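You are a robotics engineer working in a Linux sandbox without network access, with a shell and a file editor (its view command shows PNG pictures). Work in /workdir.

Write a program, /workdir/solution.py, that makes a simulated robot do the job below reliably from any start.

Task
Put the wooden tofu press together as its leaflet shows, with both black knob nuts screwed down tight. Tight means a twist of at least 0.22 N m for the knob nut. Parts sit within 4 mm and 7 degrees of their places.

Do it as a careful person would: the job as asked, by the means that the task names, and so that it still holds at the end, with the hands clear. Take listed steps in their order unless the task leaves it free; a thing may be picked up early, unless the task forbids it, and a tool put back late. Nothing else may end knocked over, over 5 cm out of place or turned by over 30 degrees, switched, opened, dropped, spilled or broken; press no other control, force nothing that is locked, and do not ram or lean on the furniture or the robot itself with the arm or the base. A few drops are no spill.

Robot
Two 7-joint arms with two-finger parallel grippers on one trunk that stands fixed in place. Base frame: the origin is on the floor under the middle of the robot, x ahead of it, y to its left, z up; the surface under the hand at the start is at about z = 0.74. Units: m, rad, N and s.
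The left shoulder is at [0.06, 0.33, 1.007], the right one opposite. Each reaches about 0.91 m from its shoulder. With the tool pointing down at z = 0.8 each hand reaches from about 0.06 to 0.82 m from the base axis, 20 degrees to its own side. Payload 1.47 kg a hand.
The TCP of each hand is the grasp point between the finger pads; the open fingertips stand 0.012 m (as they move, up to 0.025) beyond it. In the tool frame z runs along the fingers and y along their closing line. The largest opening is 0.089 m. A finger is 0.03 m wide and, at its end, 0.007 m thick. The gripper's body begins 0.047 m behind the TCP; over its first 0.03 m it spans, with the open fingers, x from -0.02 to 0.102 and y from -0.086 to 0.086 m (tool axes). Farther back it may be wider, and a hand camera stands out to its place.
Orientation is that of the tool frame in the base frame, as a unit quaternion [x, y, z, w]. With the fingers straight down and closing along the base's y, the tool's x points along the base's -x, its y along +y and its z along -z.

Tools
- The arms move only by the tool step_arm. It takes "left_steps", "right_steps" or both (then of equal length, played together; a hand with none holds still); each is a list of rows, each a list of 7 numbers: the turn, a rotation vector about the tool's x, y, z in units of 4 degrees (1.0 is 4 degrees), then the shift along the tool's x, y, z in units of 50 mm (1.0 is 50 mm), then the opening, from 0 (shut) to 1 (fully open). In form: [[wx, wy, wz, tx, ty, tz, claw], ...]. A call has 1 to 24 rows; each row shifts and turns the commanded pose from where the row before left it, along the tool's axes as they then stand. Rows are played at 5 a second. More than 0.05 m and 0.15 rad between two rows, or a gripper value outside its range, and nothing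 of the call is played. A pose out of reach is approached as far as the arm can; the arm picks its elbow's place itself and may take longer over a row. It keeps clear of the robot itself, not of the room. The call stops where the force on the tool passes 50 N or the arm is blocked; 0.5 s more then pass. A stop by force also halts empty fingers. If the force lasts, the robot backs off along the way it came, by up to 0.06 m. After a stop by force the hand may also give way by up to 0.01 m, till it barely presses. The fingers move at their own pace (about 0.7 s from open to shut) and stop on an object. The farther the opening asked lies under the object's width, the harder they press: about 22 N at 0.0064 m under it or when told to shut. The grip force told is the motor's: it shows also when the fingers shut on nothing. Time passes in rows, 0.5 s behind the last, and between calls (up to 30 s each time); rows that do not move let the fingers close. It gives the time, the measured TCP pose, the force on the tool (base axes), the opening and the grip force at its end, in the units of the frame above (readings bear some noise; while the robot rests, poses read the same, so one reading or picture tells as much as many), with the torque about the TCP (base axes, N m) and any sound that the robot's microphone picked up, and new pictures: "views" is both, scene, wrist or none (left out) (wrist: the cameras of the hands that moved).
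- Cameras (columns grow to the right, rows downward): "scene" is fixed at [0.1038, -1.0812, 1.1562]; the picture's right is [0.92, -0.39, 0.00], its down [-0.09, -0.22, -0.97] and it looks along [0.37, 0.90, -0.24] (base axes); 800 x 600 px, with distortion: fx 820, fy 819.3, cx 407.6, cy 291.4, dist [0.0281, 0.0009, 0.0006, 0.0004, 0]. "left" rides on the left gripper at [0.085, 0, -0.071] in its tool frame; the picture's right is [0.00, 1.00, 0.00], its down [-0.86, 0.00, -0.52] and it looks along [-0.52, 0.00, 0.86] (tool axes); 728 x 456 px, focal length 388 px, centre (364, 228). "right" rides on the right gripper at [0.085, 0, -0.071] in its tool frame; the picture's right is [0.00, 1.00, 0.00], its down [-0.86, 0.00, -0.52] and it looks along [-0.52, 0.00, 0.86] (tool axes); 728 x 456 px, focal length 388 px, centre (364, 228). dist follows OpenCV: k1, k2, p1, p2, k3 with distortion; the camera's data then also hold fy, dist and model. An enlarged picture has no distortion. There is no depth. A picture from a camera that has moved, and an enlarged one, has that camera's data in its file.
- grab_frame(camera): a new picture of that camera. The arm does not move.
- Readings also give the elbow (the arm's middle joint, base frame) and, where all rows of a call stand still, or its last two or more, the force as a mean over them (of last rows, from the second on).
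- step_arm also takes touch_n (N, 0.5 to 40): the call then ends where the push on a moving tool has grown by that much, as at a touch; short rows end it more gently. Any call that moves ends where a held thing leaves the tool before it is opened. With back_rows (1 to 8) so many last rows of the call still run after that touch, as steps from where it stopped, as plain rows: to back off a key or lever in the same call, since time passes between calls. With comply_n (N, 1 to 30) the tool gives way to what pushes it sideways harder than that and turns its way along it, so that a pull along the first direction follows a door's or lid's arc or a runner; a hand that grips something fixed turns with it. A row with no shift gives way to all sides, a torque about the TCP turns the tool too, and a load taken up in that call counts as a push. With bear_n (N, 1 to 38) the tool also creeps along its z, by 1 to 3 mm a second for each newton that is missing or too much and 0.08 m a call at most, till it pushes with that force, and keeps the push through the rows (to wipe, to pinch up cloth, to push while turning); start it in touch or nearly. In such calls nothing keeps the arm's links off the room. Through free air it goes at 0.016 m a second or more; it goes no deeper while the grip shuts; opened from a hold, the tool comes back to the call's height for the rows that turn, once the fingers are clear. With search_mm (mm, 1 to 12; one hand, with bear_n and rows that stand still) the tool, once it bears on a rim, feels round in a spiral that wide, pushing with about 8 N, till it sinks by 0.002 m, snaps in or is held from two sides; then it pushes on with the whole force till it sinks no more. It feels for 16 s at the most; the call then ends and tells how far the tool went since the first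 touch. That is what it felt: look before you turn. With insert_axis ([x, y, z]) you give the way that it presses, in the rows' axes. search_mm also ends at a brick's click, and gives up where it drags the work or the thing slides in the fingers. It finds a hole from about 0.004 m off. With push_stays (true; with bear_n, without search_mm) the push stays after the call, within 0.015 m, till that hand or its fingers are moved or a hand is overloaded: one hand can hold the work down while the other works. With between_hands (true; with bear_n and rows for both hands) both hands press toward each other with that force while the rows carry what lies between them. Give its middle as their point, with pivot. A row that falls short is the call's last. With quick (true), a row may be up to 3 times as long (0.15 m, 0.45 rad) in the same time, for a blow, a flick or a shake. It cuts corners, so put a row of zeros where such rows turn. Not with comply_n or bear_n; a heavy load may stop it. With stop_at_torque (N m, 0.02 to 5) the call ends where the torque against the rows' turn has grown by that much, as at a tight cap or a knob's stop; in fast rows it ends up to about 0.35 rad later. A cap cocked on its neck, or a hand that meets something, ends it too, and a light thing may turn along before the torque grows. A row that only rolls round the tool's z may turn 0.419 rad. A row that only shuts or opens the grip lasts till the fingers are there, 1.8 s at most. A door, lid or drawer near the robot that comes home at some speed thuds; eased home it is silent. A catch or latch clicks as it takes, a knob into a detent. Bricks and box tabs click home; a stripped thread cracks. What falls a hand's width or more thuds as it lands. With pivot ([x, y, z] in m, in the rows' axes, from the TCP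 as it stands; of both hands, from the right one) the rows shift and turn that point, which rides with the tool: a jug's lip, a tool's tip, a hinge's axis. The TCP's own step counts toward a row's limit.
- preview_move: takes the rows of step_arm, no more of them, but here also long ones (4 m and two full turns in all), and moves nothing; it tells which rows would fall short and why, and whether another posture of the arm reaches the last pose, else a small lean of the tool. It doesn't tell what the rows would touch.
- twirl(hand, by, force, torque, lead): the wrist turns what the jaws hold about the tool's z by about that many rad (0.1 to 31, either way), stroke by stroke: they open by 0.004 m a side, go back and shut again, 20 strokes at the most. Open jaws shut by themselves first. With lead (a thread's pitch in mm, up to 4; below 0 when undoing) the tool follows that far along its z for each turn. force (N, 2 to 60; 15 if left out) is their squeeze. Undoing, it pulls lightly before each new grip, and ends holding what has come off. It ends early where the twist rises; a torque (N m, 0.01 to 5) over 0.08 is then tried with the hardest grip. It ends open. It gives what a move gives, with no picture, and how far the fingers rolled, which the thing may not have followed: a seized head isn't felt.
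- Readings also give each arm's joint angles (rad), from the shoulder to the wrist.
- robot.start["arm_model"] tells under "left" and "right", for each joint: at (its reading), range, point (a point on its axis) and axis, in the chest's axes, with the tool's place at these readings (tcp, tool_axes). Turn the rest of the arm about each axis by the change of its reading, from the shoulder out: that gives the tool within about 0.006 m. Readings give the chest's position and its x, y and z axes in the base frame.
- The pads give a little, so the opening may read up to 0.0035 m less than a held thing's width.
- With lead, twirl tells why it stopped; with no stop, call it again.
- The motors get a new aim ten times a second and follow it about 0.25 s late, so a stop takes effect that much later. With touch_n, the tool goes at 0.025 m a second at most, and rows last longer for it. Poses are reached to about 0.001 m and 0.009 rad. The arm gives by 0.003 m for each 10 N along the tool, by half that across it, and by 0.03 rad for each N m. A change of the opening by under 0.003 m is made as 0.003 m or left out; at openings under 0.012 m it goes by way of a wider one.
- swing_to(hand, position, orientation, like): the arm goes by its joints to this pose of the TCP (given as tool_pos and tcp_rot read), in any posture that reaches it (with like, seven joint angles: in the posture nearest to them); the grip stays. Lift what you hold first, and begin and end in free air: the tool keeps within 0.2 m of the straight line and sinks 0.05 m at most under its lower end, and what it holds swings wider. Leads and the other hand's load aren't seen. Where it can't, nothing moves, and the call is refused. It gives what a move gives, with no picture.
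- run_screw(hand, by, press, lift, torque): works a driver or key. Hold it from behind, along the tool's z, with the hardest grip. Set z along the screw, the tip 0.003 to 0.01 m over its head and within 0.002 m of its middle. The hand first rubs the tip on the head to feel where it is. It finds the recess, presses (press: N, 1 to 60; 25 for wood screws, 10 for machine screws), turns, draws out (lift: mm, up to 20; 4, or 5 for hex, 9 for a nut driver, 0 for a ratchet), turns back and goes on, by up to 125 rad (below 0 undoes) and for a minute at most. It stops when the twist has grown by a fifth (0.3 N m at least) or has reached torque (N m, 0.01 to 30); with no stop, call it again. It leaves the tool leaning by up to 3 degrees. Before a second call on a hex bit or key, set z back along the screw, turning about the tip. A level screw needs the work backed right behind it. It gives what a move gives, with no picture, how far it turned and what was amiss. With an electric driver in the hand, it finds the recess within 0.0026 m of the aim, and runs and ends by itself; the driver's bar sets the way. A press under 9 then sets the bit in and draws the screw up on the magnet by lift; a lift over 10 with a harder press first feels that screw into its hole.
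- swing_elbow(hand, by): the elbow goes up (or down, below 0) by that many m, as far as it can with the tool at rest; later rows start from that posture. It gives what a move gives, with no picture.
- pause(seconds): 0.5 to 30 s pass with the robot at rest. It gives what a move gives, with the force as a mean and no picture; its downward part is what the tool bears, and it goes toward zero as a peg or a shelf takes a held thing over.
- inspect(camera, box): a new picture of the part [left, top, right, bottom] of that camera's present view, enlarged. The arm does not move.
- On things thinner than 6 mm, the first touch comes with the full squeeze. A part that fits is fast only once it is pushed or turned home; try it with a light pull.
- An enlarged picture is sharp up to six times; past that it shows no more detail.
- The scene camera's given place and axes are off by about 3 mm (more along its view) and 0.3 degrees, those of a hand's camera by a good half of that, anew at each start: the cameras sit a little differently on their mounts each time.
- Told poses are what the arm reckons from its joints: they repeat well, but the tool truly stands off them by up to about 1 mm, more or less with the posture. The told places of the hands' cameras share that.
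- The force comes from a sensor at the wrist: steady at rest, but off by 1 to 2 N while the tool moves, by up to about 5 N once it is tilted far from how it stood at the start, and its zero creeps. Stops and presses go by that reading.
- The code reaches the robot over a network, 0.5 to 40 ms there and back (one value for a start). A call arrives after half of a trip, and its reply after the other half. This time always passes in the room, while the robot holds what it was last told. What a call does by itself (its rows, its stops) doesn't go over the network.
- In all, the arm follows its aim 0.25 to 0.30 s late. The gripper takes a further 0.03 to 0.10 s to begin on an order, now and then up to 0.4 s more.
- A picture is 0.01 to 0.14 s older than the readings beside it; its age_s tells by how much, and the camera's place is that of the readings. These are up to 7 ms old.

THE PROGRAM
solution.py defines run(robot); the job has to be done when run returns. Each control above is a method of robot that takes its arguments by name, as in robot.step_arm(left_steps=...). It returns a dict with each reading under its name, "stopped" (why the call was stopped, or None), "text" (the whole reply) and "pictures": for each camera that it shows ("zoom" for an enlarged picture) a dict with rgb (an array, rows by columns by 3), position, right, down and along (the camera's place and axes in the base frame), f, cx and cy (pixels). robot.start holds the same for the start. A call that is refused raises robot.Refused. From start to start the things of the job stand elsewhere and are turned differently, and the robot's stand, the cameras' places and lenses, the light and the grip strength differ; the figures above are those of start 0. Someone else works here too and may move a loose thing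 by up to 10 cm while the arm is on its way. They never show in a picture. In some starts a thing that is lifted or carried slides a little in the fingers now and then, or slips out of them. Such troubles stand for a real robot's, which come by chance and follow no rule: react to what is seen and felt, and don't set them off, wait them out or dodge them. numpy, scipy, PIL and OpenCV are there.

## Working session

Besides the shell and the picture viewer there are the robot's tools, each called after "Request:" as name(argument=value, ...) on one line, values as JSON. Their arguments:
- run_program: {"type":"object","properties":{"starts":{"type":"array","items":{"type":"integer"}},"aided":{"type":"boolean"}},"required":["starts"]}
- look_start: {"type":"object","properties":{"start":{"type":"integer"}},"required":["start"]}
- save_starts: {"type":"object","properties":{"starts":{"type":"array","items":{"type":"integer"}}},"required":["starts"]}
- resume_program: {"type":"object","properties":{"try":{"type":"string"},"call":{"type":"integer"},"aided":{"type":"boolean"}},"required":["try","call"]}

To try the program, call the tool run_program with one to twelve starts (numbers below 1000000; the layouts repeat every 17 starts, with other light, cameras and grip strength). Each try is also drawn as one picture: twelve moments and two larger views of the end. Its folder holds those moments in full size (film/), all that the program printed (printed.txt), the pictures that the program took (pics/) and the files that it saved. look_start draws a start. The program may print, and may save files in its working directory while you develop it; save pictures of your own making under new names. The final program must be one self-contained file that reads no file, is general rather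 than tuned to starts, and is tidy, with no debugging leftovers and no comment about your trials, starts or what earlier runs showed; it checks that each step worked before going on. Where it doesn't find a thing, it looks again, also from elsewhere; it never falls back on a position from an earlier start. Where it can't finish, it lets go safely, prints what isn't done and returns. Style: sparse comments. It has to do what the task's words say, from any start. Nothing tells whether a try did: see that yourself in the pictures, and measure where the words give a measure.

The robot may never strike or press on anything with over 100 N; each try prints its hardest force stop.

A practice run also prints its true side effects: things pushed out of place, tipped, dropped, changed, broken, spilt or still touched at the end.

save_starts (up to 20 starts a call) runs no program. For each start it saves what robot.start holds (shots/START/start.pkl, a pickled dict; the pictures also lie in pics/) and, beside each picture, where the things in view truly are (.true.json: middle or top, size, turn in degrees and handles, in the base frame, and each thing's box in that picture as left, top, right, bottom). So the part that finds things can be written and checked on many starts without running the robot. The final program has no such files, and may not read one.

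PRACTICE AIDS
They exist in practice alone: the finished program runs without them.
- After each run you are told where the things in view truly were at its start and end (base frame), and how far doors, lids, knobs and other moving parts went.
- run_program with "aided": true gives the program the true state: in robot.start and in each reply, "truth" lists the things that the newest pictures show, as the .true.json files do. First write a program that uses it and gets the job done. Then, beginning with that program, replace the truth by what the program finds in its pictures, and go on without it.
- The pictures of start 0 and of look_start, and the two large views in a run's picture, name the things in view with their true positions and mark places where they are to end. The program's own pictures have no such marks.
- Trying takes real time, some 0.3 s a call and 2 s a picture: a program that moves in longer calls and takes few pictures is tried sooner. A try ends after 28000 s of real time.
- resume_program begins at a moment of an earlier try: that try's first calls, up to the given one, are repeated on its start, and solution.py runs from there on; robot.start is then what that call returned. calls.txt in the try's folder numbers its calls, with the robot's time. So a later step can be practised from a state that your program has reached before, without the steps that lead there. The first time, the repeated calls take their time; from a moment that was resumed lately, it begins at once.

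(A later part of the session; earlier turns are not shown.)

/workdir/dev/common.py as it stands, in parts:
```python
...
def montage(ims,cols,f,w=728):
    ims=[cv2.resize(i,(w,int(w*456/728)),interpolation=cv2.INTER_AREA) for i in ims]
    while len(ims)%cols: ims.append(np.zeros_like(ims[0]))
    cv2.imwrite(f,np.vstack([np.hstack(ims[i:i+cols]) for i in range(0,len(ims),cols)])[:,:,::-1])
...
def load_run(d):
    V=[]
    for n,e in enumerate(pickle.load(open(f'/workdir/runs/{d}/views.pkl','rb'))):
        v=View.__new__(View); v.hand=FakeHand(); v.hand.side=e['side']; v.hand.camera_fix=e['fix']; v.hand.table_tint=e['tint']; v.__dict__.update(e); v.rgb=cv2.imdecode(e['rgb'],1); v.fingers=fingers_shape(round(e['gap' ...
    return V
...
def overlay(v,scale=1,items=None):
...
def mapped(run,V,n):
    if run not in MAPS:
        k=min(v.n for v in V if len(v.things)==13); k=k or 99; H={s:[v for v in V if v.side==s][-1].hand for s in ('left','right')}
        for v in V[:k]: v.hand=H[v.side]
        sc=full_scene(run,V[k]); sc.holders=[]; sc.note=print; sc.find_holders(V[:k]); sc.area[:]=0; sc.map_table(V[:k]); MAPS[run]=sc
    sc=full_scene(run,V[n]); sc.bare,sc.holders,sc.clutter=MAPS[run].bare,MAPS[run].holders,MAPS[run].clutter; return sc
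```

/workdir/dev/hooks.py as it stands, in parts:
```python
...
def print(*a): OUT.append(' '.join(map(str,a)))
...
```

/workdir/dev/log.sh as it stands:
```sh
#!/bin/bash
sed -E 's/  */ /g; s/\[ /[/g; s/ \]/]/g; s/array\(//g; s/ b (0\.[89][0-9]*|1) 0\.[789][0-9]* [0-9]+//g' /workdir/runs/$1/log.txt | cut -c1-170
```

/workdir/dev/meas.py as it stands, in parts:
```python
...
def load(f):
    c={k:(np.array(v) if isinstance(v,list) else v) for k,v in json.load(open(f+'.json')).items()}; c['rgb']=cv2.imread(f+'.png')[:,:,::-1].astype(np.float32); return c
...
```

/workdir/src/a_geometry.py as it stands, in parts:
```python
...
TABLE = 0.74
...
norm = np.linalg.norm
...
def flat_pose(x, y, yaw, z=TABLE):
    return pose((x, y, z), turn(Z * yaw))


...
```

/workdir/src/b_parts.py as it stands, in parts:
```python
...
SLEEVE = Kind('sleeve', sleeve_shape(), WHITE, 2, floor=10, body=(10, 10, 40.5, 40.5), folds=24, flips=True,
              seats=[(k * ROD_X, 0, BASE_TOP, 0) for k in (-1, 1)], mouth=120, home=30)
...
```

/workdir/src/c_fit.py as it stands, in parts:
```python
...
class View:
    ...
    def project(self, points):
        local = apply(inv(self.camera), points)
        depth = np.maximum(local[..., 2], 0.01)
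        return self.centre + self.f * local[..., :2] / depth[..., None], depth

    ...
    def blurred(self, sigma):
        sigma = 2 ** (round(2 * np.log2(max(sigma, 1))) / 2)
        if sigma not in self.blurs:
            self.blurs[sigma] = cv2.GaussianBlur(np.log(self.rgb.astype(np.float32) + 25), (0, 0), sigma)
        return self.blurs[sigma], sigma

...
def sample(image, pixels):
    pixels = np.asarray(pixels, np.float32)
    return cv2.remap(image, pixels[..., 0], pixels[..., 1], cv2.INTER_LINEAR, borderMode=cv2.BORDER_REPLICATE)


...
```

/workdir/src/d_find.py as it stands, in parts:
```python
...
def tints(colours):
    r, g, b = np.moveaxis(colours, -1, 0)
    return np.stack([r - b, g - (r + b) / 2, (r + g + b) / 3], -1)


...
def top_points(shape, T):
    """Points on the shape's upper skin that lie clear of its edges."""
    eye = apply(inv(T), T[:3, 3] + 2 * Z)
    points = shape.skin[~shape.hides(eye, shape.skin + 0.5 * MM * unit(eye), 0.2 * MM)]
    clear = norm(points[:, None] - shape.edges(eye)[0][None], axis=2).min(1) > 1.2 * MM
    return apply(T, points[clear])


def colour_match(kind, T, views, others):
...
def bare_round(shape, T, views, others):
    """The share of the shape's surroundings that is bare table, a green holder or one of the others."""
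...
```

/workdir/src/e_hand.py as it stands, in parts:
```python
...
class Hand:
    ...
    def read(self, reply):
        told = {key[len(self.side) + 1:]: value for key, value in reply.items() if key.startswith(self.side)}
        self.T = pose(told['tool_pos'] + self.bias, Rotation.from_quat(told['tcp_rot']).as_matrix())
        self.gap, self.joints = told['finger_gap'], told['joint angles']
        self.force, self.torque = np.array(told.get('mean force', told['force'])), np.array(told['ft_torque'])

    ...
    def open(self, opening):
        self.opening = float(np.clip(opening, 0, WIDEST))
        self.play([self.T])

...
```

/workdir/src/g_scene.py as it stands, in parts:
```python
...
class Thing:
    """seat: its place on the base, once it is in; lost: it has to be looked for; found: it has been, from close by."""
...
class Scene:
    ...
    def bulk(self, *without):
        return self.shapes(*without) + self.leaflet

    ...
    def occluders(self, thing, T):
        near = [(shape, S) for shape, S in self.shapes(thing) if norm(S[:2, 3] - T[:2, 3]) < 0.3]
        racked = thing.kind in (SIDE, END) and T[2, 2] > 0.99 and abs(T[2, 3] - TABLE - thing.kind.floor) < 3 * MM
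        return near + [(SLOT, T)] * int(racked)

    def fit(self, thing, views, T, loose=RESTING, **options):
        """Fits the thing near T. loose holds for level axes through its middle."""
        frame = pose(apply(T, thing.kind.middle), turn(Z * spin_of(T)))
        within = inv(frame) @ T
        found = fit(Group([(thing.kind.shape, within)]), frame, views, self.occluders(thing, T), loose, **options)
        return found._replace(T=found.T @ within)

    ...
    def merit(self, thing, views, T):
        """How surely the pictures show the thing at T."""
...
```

View /workdir/runs/048_start40/film.png

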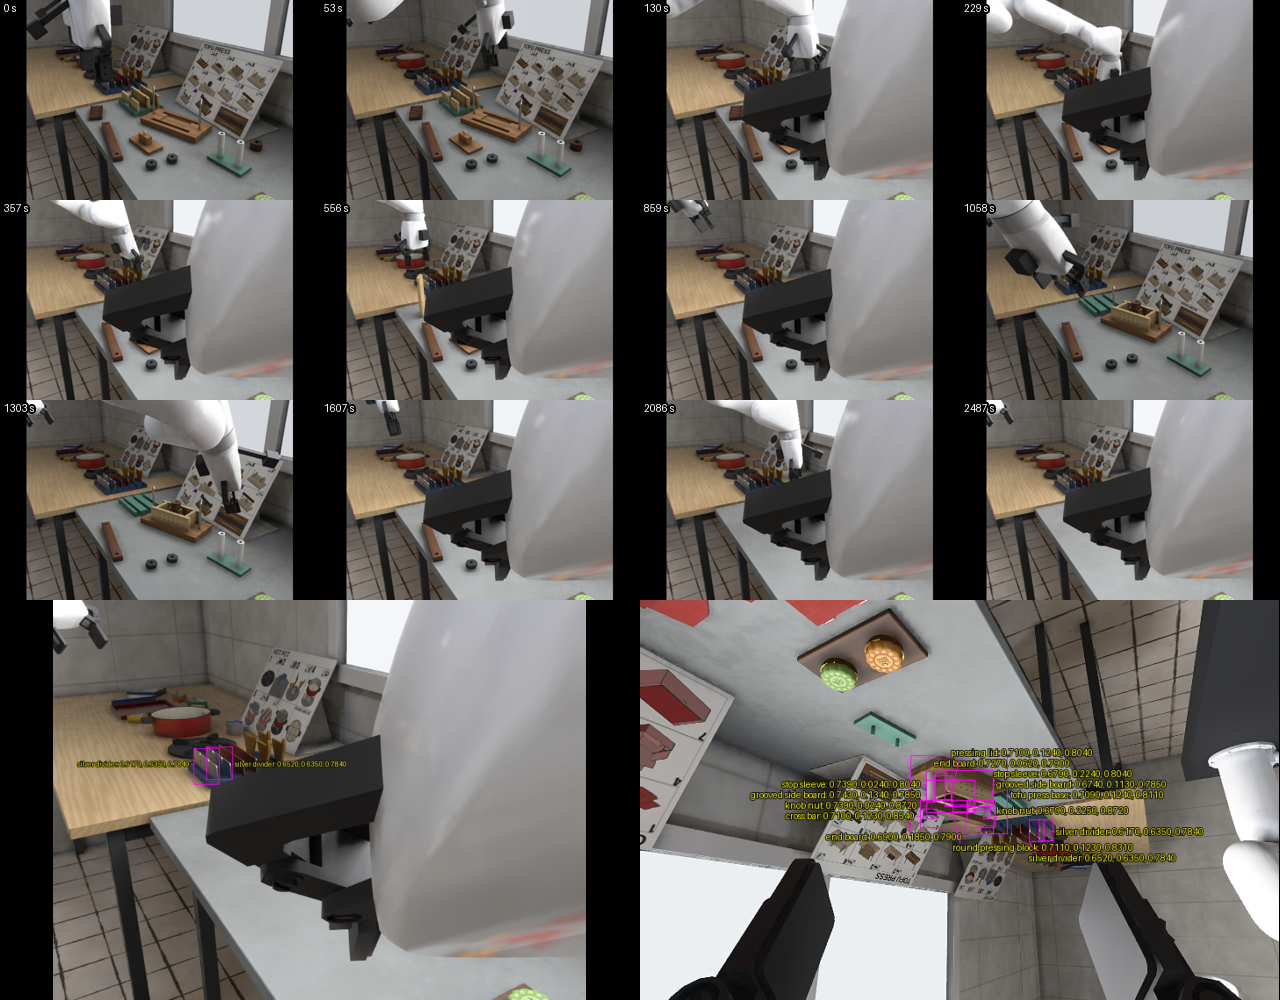

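```bash
cd /workdir; ls runs/048_start40/film; dev/log.sh 048_start40 | grep -E -B3 -A7 '^Trouble' | cut -c1-150 | grep -v -E '^@|IN '
```

```text
00_0s.png
01_53s.png
02_130s.png
03_229s.png
04_357s.png
05_556s.png
06_859s.png
07_1058s.png
08_1303s.png
09_1607s.png
10_2086s.png
11_2487s.png
PLAN side board [691.78 355.49 779.] 0 left cost 1.2 tilt 10 lean 0 tip [32. 0. 38.]
 refined v22 side board 0.99 [0.59 -0.51 0.23] gap 0.0121 F28.1
Trouble: the side board slipped out of the fingers h 0.67 h 0.86
 spots side board (0.64, 693.0, 354.0, 788.0) (0.52, 688.0, 323.0, 839.0) (0.52, 688.0, 392.0, 837.0) (0.83, 694.0, 354.0, 779.0) (0.44, 695.0, 329.0,
 located v29 side board 0.99 ([693., 354., 780.]), [-0., -0., -1.]))
PLAN side board [692.68 353.76 780.] aside left cost 5.0 tilt 45 lean 0 tip [22. 0. 24.]
 refined v31 side board 0.98 [-13.17 0.15 -0.] gap 0.0121 F27.8
 v32 0.91 0.91 0.92 0.92 [1.1 -0.2 1.1 -1.1] s 0.42
PLAN side board [520. 360. 825.] aside left cost 4.8 tilt 45 lean 0 tip [14. 0. 30.]
 refined v33 side board 0.7 [0. -3.63 0.]
Trouble: the side board is not where it was seen b 0.76 0.72 1290
 refined v38 sleeve 0.81 [-1.23 0.2 0.]
 doubt sleeve 0.8 h 0.83 h 0.8
 spots side board (0.61, 525.0, 359.0, 823.0) (0.4, 692.0, 356.0, 760.0) (0.4, 520.0, 360.0, 760.0)
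 located v41 side board 0.90 ([521., 359., 825.]), [1., -0., -0.]))
PLAN side board [520.59 359.27 825.] 0 left cost 5.2 tilt 55 lean 0 tip [-22. 0. 38.]
 refined v43 side board 0.65 [-0. 0.54 0.] gap 0.0121 F27.8 side 0.87 [2. 0.2 -0.7]
--
PLAN sleeve [737.1 -194.93 790.5] 0 right cost 4.2 tilt 30 lean 0 tip [6. 0. 32.]
 refined v63 sleeve 0.57 [-1.35 -0.29 0.]
Trouble: the sleeve is not where it was seen b 0.73 0.77 805 h 0.81 h 0.68
 spots sleeve (0.33, 736.0, -193.0, 786.0) (0.54, 735.0, -194.0, 790.0) (0.18, 446.0, 187.0, 750.0) (0.4, 737.0, -195.0, 760.0)
 located v70 sleeve 0.56 ([735., -194., 790.]), [0., -0., 1.]))
 located v72 sleeve 0.56 ([735., -195., 790.]), [0., 0., 1.]))
 located v75 sleeve 0.37 ([422., 160., 779.]), [0.59, -0. , 0.81]))
PLAN sleeve [724.96 -131.81 790.5] 0 right cost 4.2 tilt 30 lean 0 tip [6. 0. 32.]
 refined v77 sleeve 0.56 [-0.98 0.18 0.]
Trouble: the sleeve is not where it was seen b 0.71 0.8 606 h 0.87 h 0.72
 spots sleeve (0.33, 748.0, -178.0, 775.0) (0.28, 733.0, -109.0, 781.0) (0.27, 735.0, -198.0, 831.0) (0.75, 724.0, -132.0, 790.0) (0.8, 735.0, -195.0,
 located v84 sleeve 0.57 ([735., -195., 790.]), [0., -0., 1.]))
 located v86 sleeve 0.57 ([724., -132., 790.]), [0., 0., 1.]))
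 located v89 sleeve 0.64 ([735., -195., 790.]), [0., -0., 1.]))
 located v91 sleeve 0.64 ([735., -195., 790.]), [0., -0., 1.]))
 located v94 sleeve 0.40 ([446., 186., 750.]), [1., -0., 0.]))
Trouble: one sleeve is missing b 0.69 0.75 867 h 0.82 h 0.78
 spots sleeve (0.3, 737.0, -197.0, 816.0) (0.21, 726.0, -132.0, 819.0) (0.66, 735.0, -194.0, 790.0) (0.4, 737.0, -195.0, 760.0) (0.4, 725.0, -132.0, 7
 located v102 sleeve 0.83 ([724., -132., 790.]), [0., 0., 1.]))
 located v104 sleeve 0.83 ([724., -132., 790.]), [0., -0., 1.]))
 spots sleeve (0.29, 738.0, -197.0, 814.0) (0.65, 735.0, -194.0, 790.0) (0.4, 737.0, -195.0, 760.0) (0.4, 725.0, -132.0, 760.0)
 located v107 sleeve 0.80 ([736., -195., 790.]), [0., 0., 1.]))
 located v109 sleeve 0.79 ([735., -195., 790.]), [0., -0., 1.]))
 located v112 sleeve 0.81 ([736., -195., 790.]), [0., -0., 1.]))
```

```bash
cd /workdir; cat > /tmp/t.py <<'EOF'
exec(open('/workdir/dev/common.py').read())
print([np.round(pickle.load(open(f'/workdir/shots/{k}/start.pkl','rb'))['pictures']['scene']['position'],2).tolist() for k in range(17)])
ims=[]; run='048_start40'; V=load_run(run); kind=SLEEVE
T0=flat_pose(.7352,-.1948,0,TABLE+.01)
for n in (63,68,69,70,105,106):
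    sc=mapped(run,V,n); sc.things=[t for t in sc.things if norm(t.T[:2,3]-T0[:2,3])>.02]; th=Thing(kind,None); views=[V[n]]
    f=sc.fit(th,views,T0,scan=3); T=f.T; others=sc.occluders(th,T); top=top_points(kind.shape,T); v=V[n]
    tint=tints(sample(v.blurred(1)[0],v.project(top)[0][None])[0])-v.hand.table_tint
    print(n,round(f.score,2),f.seen,'merit',round(sc.merit(th,views,T),2),'col',round(colour_match(kind,T,views,others),2),'bare',round(bare_round(kind.shape,T,views,sc.bulk(th)),2),len(top),np.median(tint,0),v.hand.table_tint)
    ims.append(overlay(v,items=[(kind.shape,T)]) if n!=63 else v.rgb)
montage(ims,3,'/workdir/dev/m.png',600)
EOF
python3 /tmp/t.py 2>&1 | grep -v holders | sed -E 's/  */ /g'
```

```text
[[0.1, -1.08, 1.16], [0.24, -0.76, 1.23], [0.15, 0.78, 1.25], [0.13, 1.2, 1.25], [0.19, 0.83, 1.17], [0.17, 0.82, 1.15], [-0.1, 1.05, 1.34], [-0.28, 1.14, 1.32], [0.11, 0.77, 1.13], [0.36, 0.9, 1.15], [-0.01, 0.66, 1.18], [0.02, 0.92, 1.17], [0.38, -0.78, 1.25], [0.19, -0.77, 1.06], [0.09, -0.76, 1.29], [-0.05, 0.68, 1.08], [0.11, -0.69, 1.08]]
63 0.7 83 merit 0.7 col 0.56 bare 1.0 2 [ 0.05 0. -0.14] [ 0.02 -0.01 5.29]
68 0.7 84 merit 0.72 col 0.53 bare 1.0 2 [ 0.02 0.01 -0.06] [ 0.02 -0.01 5.29]
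69 0.87 166 merit 0.85 col 0.45 bare 1.0 2 [ 0.03 0.01 -0.28] [ 0.02 -0.01 5.29]
70 0.75 166 merit 0.72 col 0.46 bare 1.0 2 [ 0.04 0.01 -0.37] [ 0.02 -0.01 5.29]
105 0.68 84 merit 0.69 col 0.5 bare 1.0 2 [ 0.02 0.01 -0.1 ] [ 0.02 -0.01 5.29]
106 0.74 166 merit 0.75 col 0.45 bare 1.0 2 [ 0.04 0. -0.34] [ 0.02 -0.01 5.29]
```

View /workdir/dev/m.png

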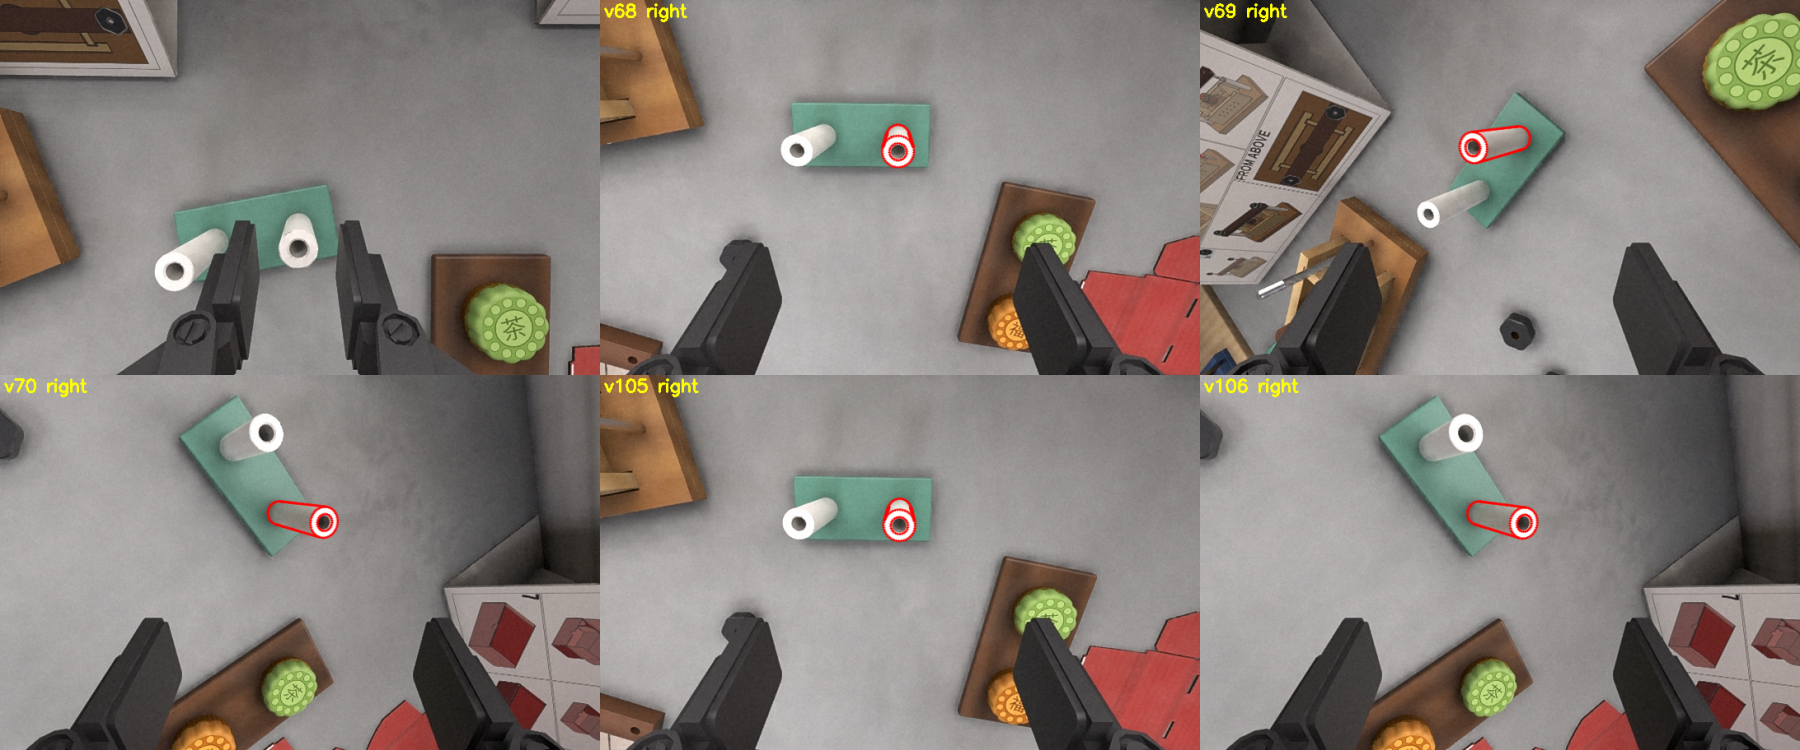

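```bash
cd /workdir && wc -l src/*.py && cat src/d_find.py
```

```text
   218 src/a_geometry.py
   268 src/b_parts.py
   133 src/c_fit.py
   234 src/d_find.py
   185 src/e_hand.py
   199 src/f_plan.py
   311 src/g_scene.py
    55 src/g_wrench.py
   508 src/h_job.py
  2111 total
# ---------------------------------------------------------------- searching the table

class Grid:
    """A patch of the table, seen from straight above: rows along x, columns along y."""

    def __init__(self, x0, x1, y0, y1, step=2 * MM):
        self.corner, self.step = np.array([x0, y0]), step
        self.size = (int((x1 - x0) / step), int((y1 - y0) / step))

    def points(self, z):
        xy = np.moveaxis(np.indices(self.size), 0, -1) * self.step + self.corner
        return np.dstack([xy, np.full(self.size, z)])

    def cells(self, points):
        cells = np.rint((points[..., :2] - self.corner) / self.step).astype(int)
        return np.clip(cells[..., 0], 0, self.size[0] - 1), np.clip(cells[..., 1], 0, self.size[1] - 1)

    def fill(self, cells, points, value):
        outline = np.rint((points[:, 1::-1] - self.corner[::-1]) / self.step * 8).astype(np.int32)
        cv2.fillConvexPoly(cells, cv2.convexHull(outline), value, shift=3)

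    def warp(self, view, z, others=(), grown=0):
        """The picture laid on the level z, and where it holds."""
        pixels, depth = view.project(self.points(z))
        image = view.blurred(0.5 * self.step * view.f / np.median(depth))[0]
        covered = cover(view, [(view.fingers, view.tool)], 14 * view.f / 388) | cover(view, others, grown)
        covered[:2], covered[-2:], covered[:, :2], covered[:, -2:] = 1, 1, 1, 1
        return sample(image, pixels), (sample(covered, pixels) == 0) & (depth > 0.02)


def cover(view, shapes, grown):
    mask = np.zeros(view.rgb.shape[:2], np.uint8)
    for shape, T in shapes:
        for corners in shape.corners:
            outline = cv2.convexHull(view.project(apply(T, corners))[0].clip(-9999, 9999).astype(np.int32))
            cv2.fillConvexPoly(mask, outline, 1)
            cv2.polylines(mask, [outline], True, 1, int(2 * grown) + 1)
    return mask


WORK = Grid(0.24, 1.0, -0.54, 0.62)


def tints(colours):
    r, g, b = np.moveaxis(colours, -1, 0)
    return np.stack([r - b, g - (r + b) / 2, (r + g + b) / 3], -1)


def table_tint(views):
    """The table's colour in one camera: the commonest near-grey on its top."""
    patch = Grid(0.38, 0.76, -0.33, 0.42, 0.01)
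    seen = np.vstack([tints(image[valid]) for image, valid in (patch.warp(v, TABLE) for v in views)])
    seen = seen[np.abs(seen[:, 0]) < 0.2]
    return np.median(seen[norm(seen[:, :2] - np.median(seen[:, :2], 0), axis=1) < 0.05], 0)


def likeness(tint, colour):
    widths = (0.17, 0.05, 0.45) if colour[0] > 0.1 else (0.09, 0.05, 0.4)
    return bell((tint - colour) / widths).astype(np.float32)


def top_points(shape, T):
    """Points on the shape's upper skin that lie clear of its edges."""
    eye = apply(inv(T), T[:3, 3] + 2 * Z)
    points = shape.skin[~shape.hides(eye, shape.skin + 0.5 * MM * unit(eye), 0.2 * MM)]
    clear = norm(points[:, None] - shape.edges(eye)[0][None], axis=2).min(1) > 1.2 * MM
    return apply(T, points[clear])


def colour_match(kind, T, views, others):
    found, top = [0.0], top_points(kind.shape, T)
    for view in views:
        points = top[view.shows(top, [(kind.shape, T), *others])]
        if len(points) > 0.3 * len(top):
            tint = tints(sample(view.blurred(1)[0], view.project(points)[0][None])[0]) - view.hand.table_tint
            found.append(likeness(tint, kind.colour).mean())
    return float(np.mean(sorted(found)[len(found) // 2:]))


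def bare_round(shape, T, views, others):
    """The share of the shape's surroundings that is bare table, a green holder or one of the others."""
    found = [0.0]
    for view in views:
        scale = view.f / view.project(T[:3, 3])[1]
        ring = cover(view, [(shape, T)], 8 * MM * scale) > cover(view, [(shape, T)], 3 * MM * scale)
        if ring.sum() > 200:
            ring &= cover(view, [(view.fingers, view.tool)], 3) == 0
            red, green, _ = (tints(view.blurred(1)[0][ring]) - view.hand.table_tint).T
            bare = (np.abs(red) < 0.16) & (np.abs(green) < 0.05) | (red < 0.05) & (green > 0.05)
            found += list(np.where(cover(view, others, 3)[ring], 0.7, bare))
    return float(np.mean(found))


class Search:
    """Slides a shape's level edges over the pictures, laid on the heights of those edges."""

    def __init__(self, views, grid, others=()):
        self.views, self.grid, self.others, self.levels = views, grid, others, {}
        self.padded = [fft.next_fast_len(n + 70) for n in grid.size]

    def level(self, z):
        key = round(z / (2 * MM))
        if key not in self.levels:
            edges, count, seen = 0, 0, []
            for view in self.views:
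                image, valid = self.grid.warp(view, key * 2 * MM, self.others, 1)
                valid = ndimage.binary_erosion(valid)
                slope = np.gradient(image, axis=0) + 1j * np.gradient(image, axis=1)
                edges = edges + valid * np.square(slope).sum(2) / (np.square(np.abs(slope)).sum(2) + 0.06 ** 2)
                count = count + valid
                seen.append((tints(image) - view.hand.table_tint, valid))
            count = count + 0.3
            self.levels[key] = fft.fft2((edges / count).astype(np.complex64), self.padded), seen, count
        return self.levels[key]

    def spectrum(self, points, values):
        plane = np.zeros(self.padded, np.complex64)
        at = points[:, :2] / self.grid.step
        low = np.floor(at).astype(int)
        for corner in itertools.product((0, 1), repeat=2):
            share = np.prod(1 - np.abs(at - low - corner), 1)
            np.add.at(plane, tuple(((low + corner) % self.padded).T), values * share)
        return np.conj(fft.fft2(plane))

    def best(self, kind, rest, yaws, count):
        """The likeliest poses among rest, turned by one of the yaws and slid along the table."""
        eye = apply(inv(rest), rest[:3, 3] + 2 * Z)
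        points, tangents = kind.shape.edges(eye)
        shown = ~kind.shape.hides(eye, points, -0.05 * MM)
        points, tangents = apply(rest, points[shown]), tangents[shown] @ rest[:3, :3].T
        left = np.abs(tangents[:, 2]) < 0.3
        layers = []
        while left.any() and len(layers) < (1 if kind.colour else 3):
            near = (np.abs(points[:, 2, None] - points[:, 2]) < 2 * MM) & left
            layers.append(near[np.argmax(left * near.sum(1) * (1 + 20 * (points[:, 2] - rest[2, 3])))])
            left &= ~layers[-1]
        levels = [self.level(points[layer, 2].mean()) for layer in layers]
        if kind.colour:
            face = top_points(kind.shape, rest)
            face = face[face[:, 2] > points[layers[0], 2].mean() - 3 * MM]
            _, seen, number = levels[0]
            colour = fft.fft2(sum(likeness(tint, kind.colour) * valid for tint, valid in seen) / number, self.padded)
        top, top_yaw = np.full(self.grid.size, -1.0), np.zeros(self.grid.size)
        for yaw in yaws:
            R = turn(Z * yaw)
            along = tangents @ R.T
            across = -np.square(along[:, 0] + 1j * along[:, 1]) / np.sum(layers)
            total = sum(level[0] * self.spectrum(points[k] @ R.T, across[k]) for level, k in zip(levels, layers))
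            if kind.colour and len(face):
                total = total + 0.5 * colour * self.spectrum(face @ R.T, 1 / len(face))
            score = fft.ifft2(total).real[:self.grid.size[0], :self.grid.size[1]]
            top_yaw[score > top] = yaw
            top = np.maximum(top, score)
        peaks = np.argwhere(top == ndimage.maximum_filter(top, 9))
        peaks = peaks[np.argsort(-top[tuple(peaks.T)])[:count]]
        return [(top[i, j], flat_pose(*(self.grid.corner + self.grid.step * np.array([i, j])), top_yaw[i, j], 0) @ rest)
                for i, j in peaks]


def yaw_range(kind, upright=True):
    size, whole = np.abs(kind.shape.points[:, :3 - upright]).max(), 2 * np.pi / (kind.folds if upright else 2)
    return np.linspace(0, whole, 1 if kind.round and upright else int(whole * size / (4 * MM)) + 2, endpoint=False)


class Evidence:
    """How well each place over a patch of the table agrees with a part's colour in the pictures."""

    def __init__(self, kind, views, grid, scene):
        self.kind, self.corner, self.step = kind, np.r_[grid.corner, TABLE - 2.5 * grid.step], grid.step
        levels = np.arange(self.corner[2], TABLE + 0.19, grid.step)
        points = (grid.points(0)[:, :, None] + np.outer(levels, Z)).reshape(grid.size[0], -1, 3)
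        total = sum(sample(self.votes(view, scene), view.project(points)[0]) for view in views)
        score = (total[..., 0] / (total[..., 1] + 0.5)).reshape(*grid.size, -1)
        score[levels < scene.heights().top[MAP.cells(grid.points(0))][..., None] - 3 * MM] = -3
        self.score = np.pad(ndimage.gaussian_filter(score, 0.6)[1:-1, 1:-1, 1:-1], 1, constant_values=-3)

    def votes(self, view, scene):
        """For each pixel: how it speaks for the part, and how much it counts. Known things may hide the part."""
        tint = (tints(view.blurred(1.4)[0]) - view.hand.table_tint).astype(np.float32)
        counts = (cover(view, [(view.fingers, view.tool), *scene.leaflet], 8) == 0) * 1.0
        counts *= scene.bare[MAP.cells(view.table_points())]
        counts[:2], counts[-2:], counts[:, :2], counts[:, -2:] = 0, 0, 0, 0
        other, hidden = np.full(counts.shape, 0.03), np.zeros(counts.shape, bool)
        for thing in scene.things:
            known = cover(view, [(thing.kind.shape, thing.T)], 2) > 0
            other[known] += 1.5 * likeness(tint[known], thing.kind.colour)
            hidden |= known
        grey = counts * ~hidden * bell(tint[..., :2] / 0.04) + 1e-3
        shade = cv2.blur(cv2.blur(np.dstack([grey * tint[..., 2], grey]), (101, 101)), (61, 61))
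        tint[..., 2] -= shade[..., 0] / shade[..., 1]
        part = likeness(tint, self.kind.colour)
        other += 3 * bell(tint[..., :2] / (0.03, 0.02)) * bell(tint[..., 2:] / np.where(tint[..., 2:] > 0, 0.12, 0.25))
        vote = (part - other) / (part + other)
        counts[hidden] *= 0.4
        return np.dstack([counts * np.where(vote > 0, vote, np.where(hidden, 0.3, 1.5) * vote), counts]).astype(np.float32)

    def rate(self, poses):
        """Mean agreement a little under the part's skin, for poses of its middle."""
        skin = self.kind.shape.skin - self.kind.middle
        points = spread(poses, skin[::len(skin) // 130 + 1] * (1 - 3 * MM / np.abs(skin).max(0)))
        cells = np.clip(np.rint((points - self.corner) / self.step).astype(int), 0, np.array(self.score.shape) - 1)
        return self.score[tuple(np.moveaxis(cells, -1, 0))].mean(1)

    def likely(self, count, distinct):
        """Scores and poses that differ by distinct (m, rad), the best first; found by climbing from chance poses."""
        chance, kind, n = np.random.default_rng(0), self.kind, 4000
        odds = np.maximum(self.score.ravel().astype(float), 0.01) ** 3
        cells = np.unravel_index(chance.choice(len(odds), n, p=odds / odds.sum()), self.score.shape)
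        square = Rotation.create_group('O')[chance.integers(24, size=n)].as_matrix()
        slant = chance.normal(size=(n, 3)) * np.where(np.arange(n)[:, None] % 2, (0.4, 0.4, 0), 0)
        spins = Rotation.from_rotvec(np.outer(chance.uniform(0, 2 * np.pi, n), Z)) * Rotation.from_rotvec(slant)
        poses = np.tile(np.eye(4), (n, 1, 1))
        poses[:, :3, :3], poses[:, :3, 3] = spins.as_matrix() @ square, np.transpose(cells) * self.step + self.corner
        scores = self.rate(poses)
        for k, size in enumerate(np.geomspace(1, 0.12, 150)):
            jumps = chance.normal(size=(len(poses), 6)) * size * (chance.random((len(poses), 6)) < 0.5)
            tried = poses.copy()
            tried[:, :3, :3] = Rotation.from_rotvec(0.3 * jumps[:, 3:]).as_matrix() @ poses[:, :3, :3]
            tried[:, :3, 3] += 12 * MM * jumps[:, :3]
            rated = self.rate(tried)
            poses[rated > scores], scores = tried[rated > scores], np.maximum(rated, scores)
            if k in (10, 25, 50):
                kept = np.argsort(-scores)[:len(poses) // 2]
                poses, scores = poses[kept], scores[kept]
        found = []
        for k in np.argsort(-scores):
            axes = slice(2, 3) if kind.folds > 2 else slice(0, 3)
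            if len(found) < count and all(
                    norm(poses[k, :3, 3] - T[:3, 3]) > distinct[0]
                    or np.abs(poses[k, :3, :3].T @ T[:3, :3]).diagonal()[axes].min() < np.cos(distinct[1])
                    for _, T in found):
                found.append((scores[k], poses[k]))
        return [(score, T @ pose(-kind.middle)) for score, T in found]
```

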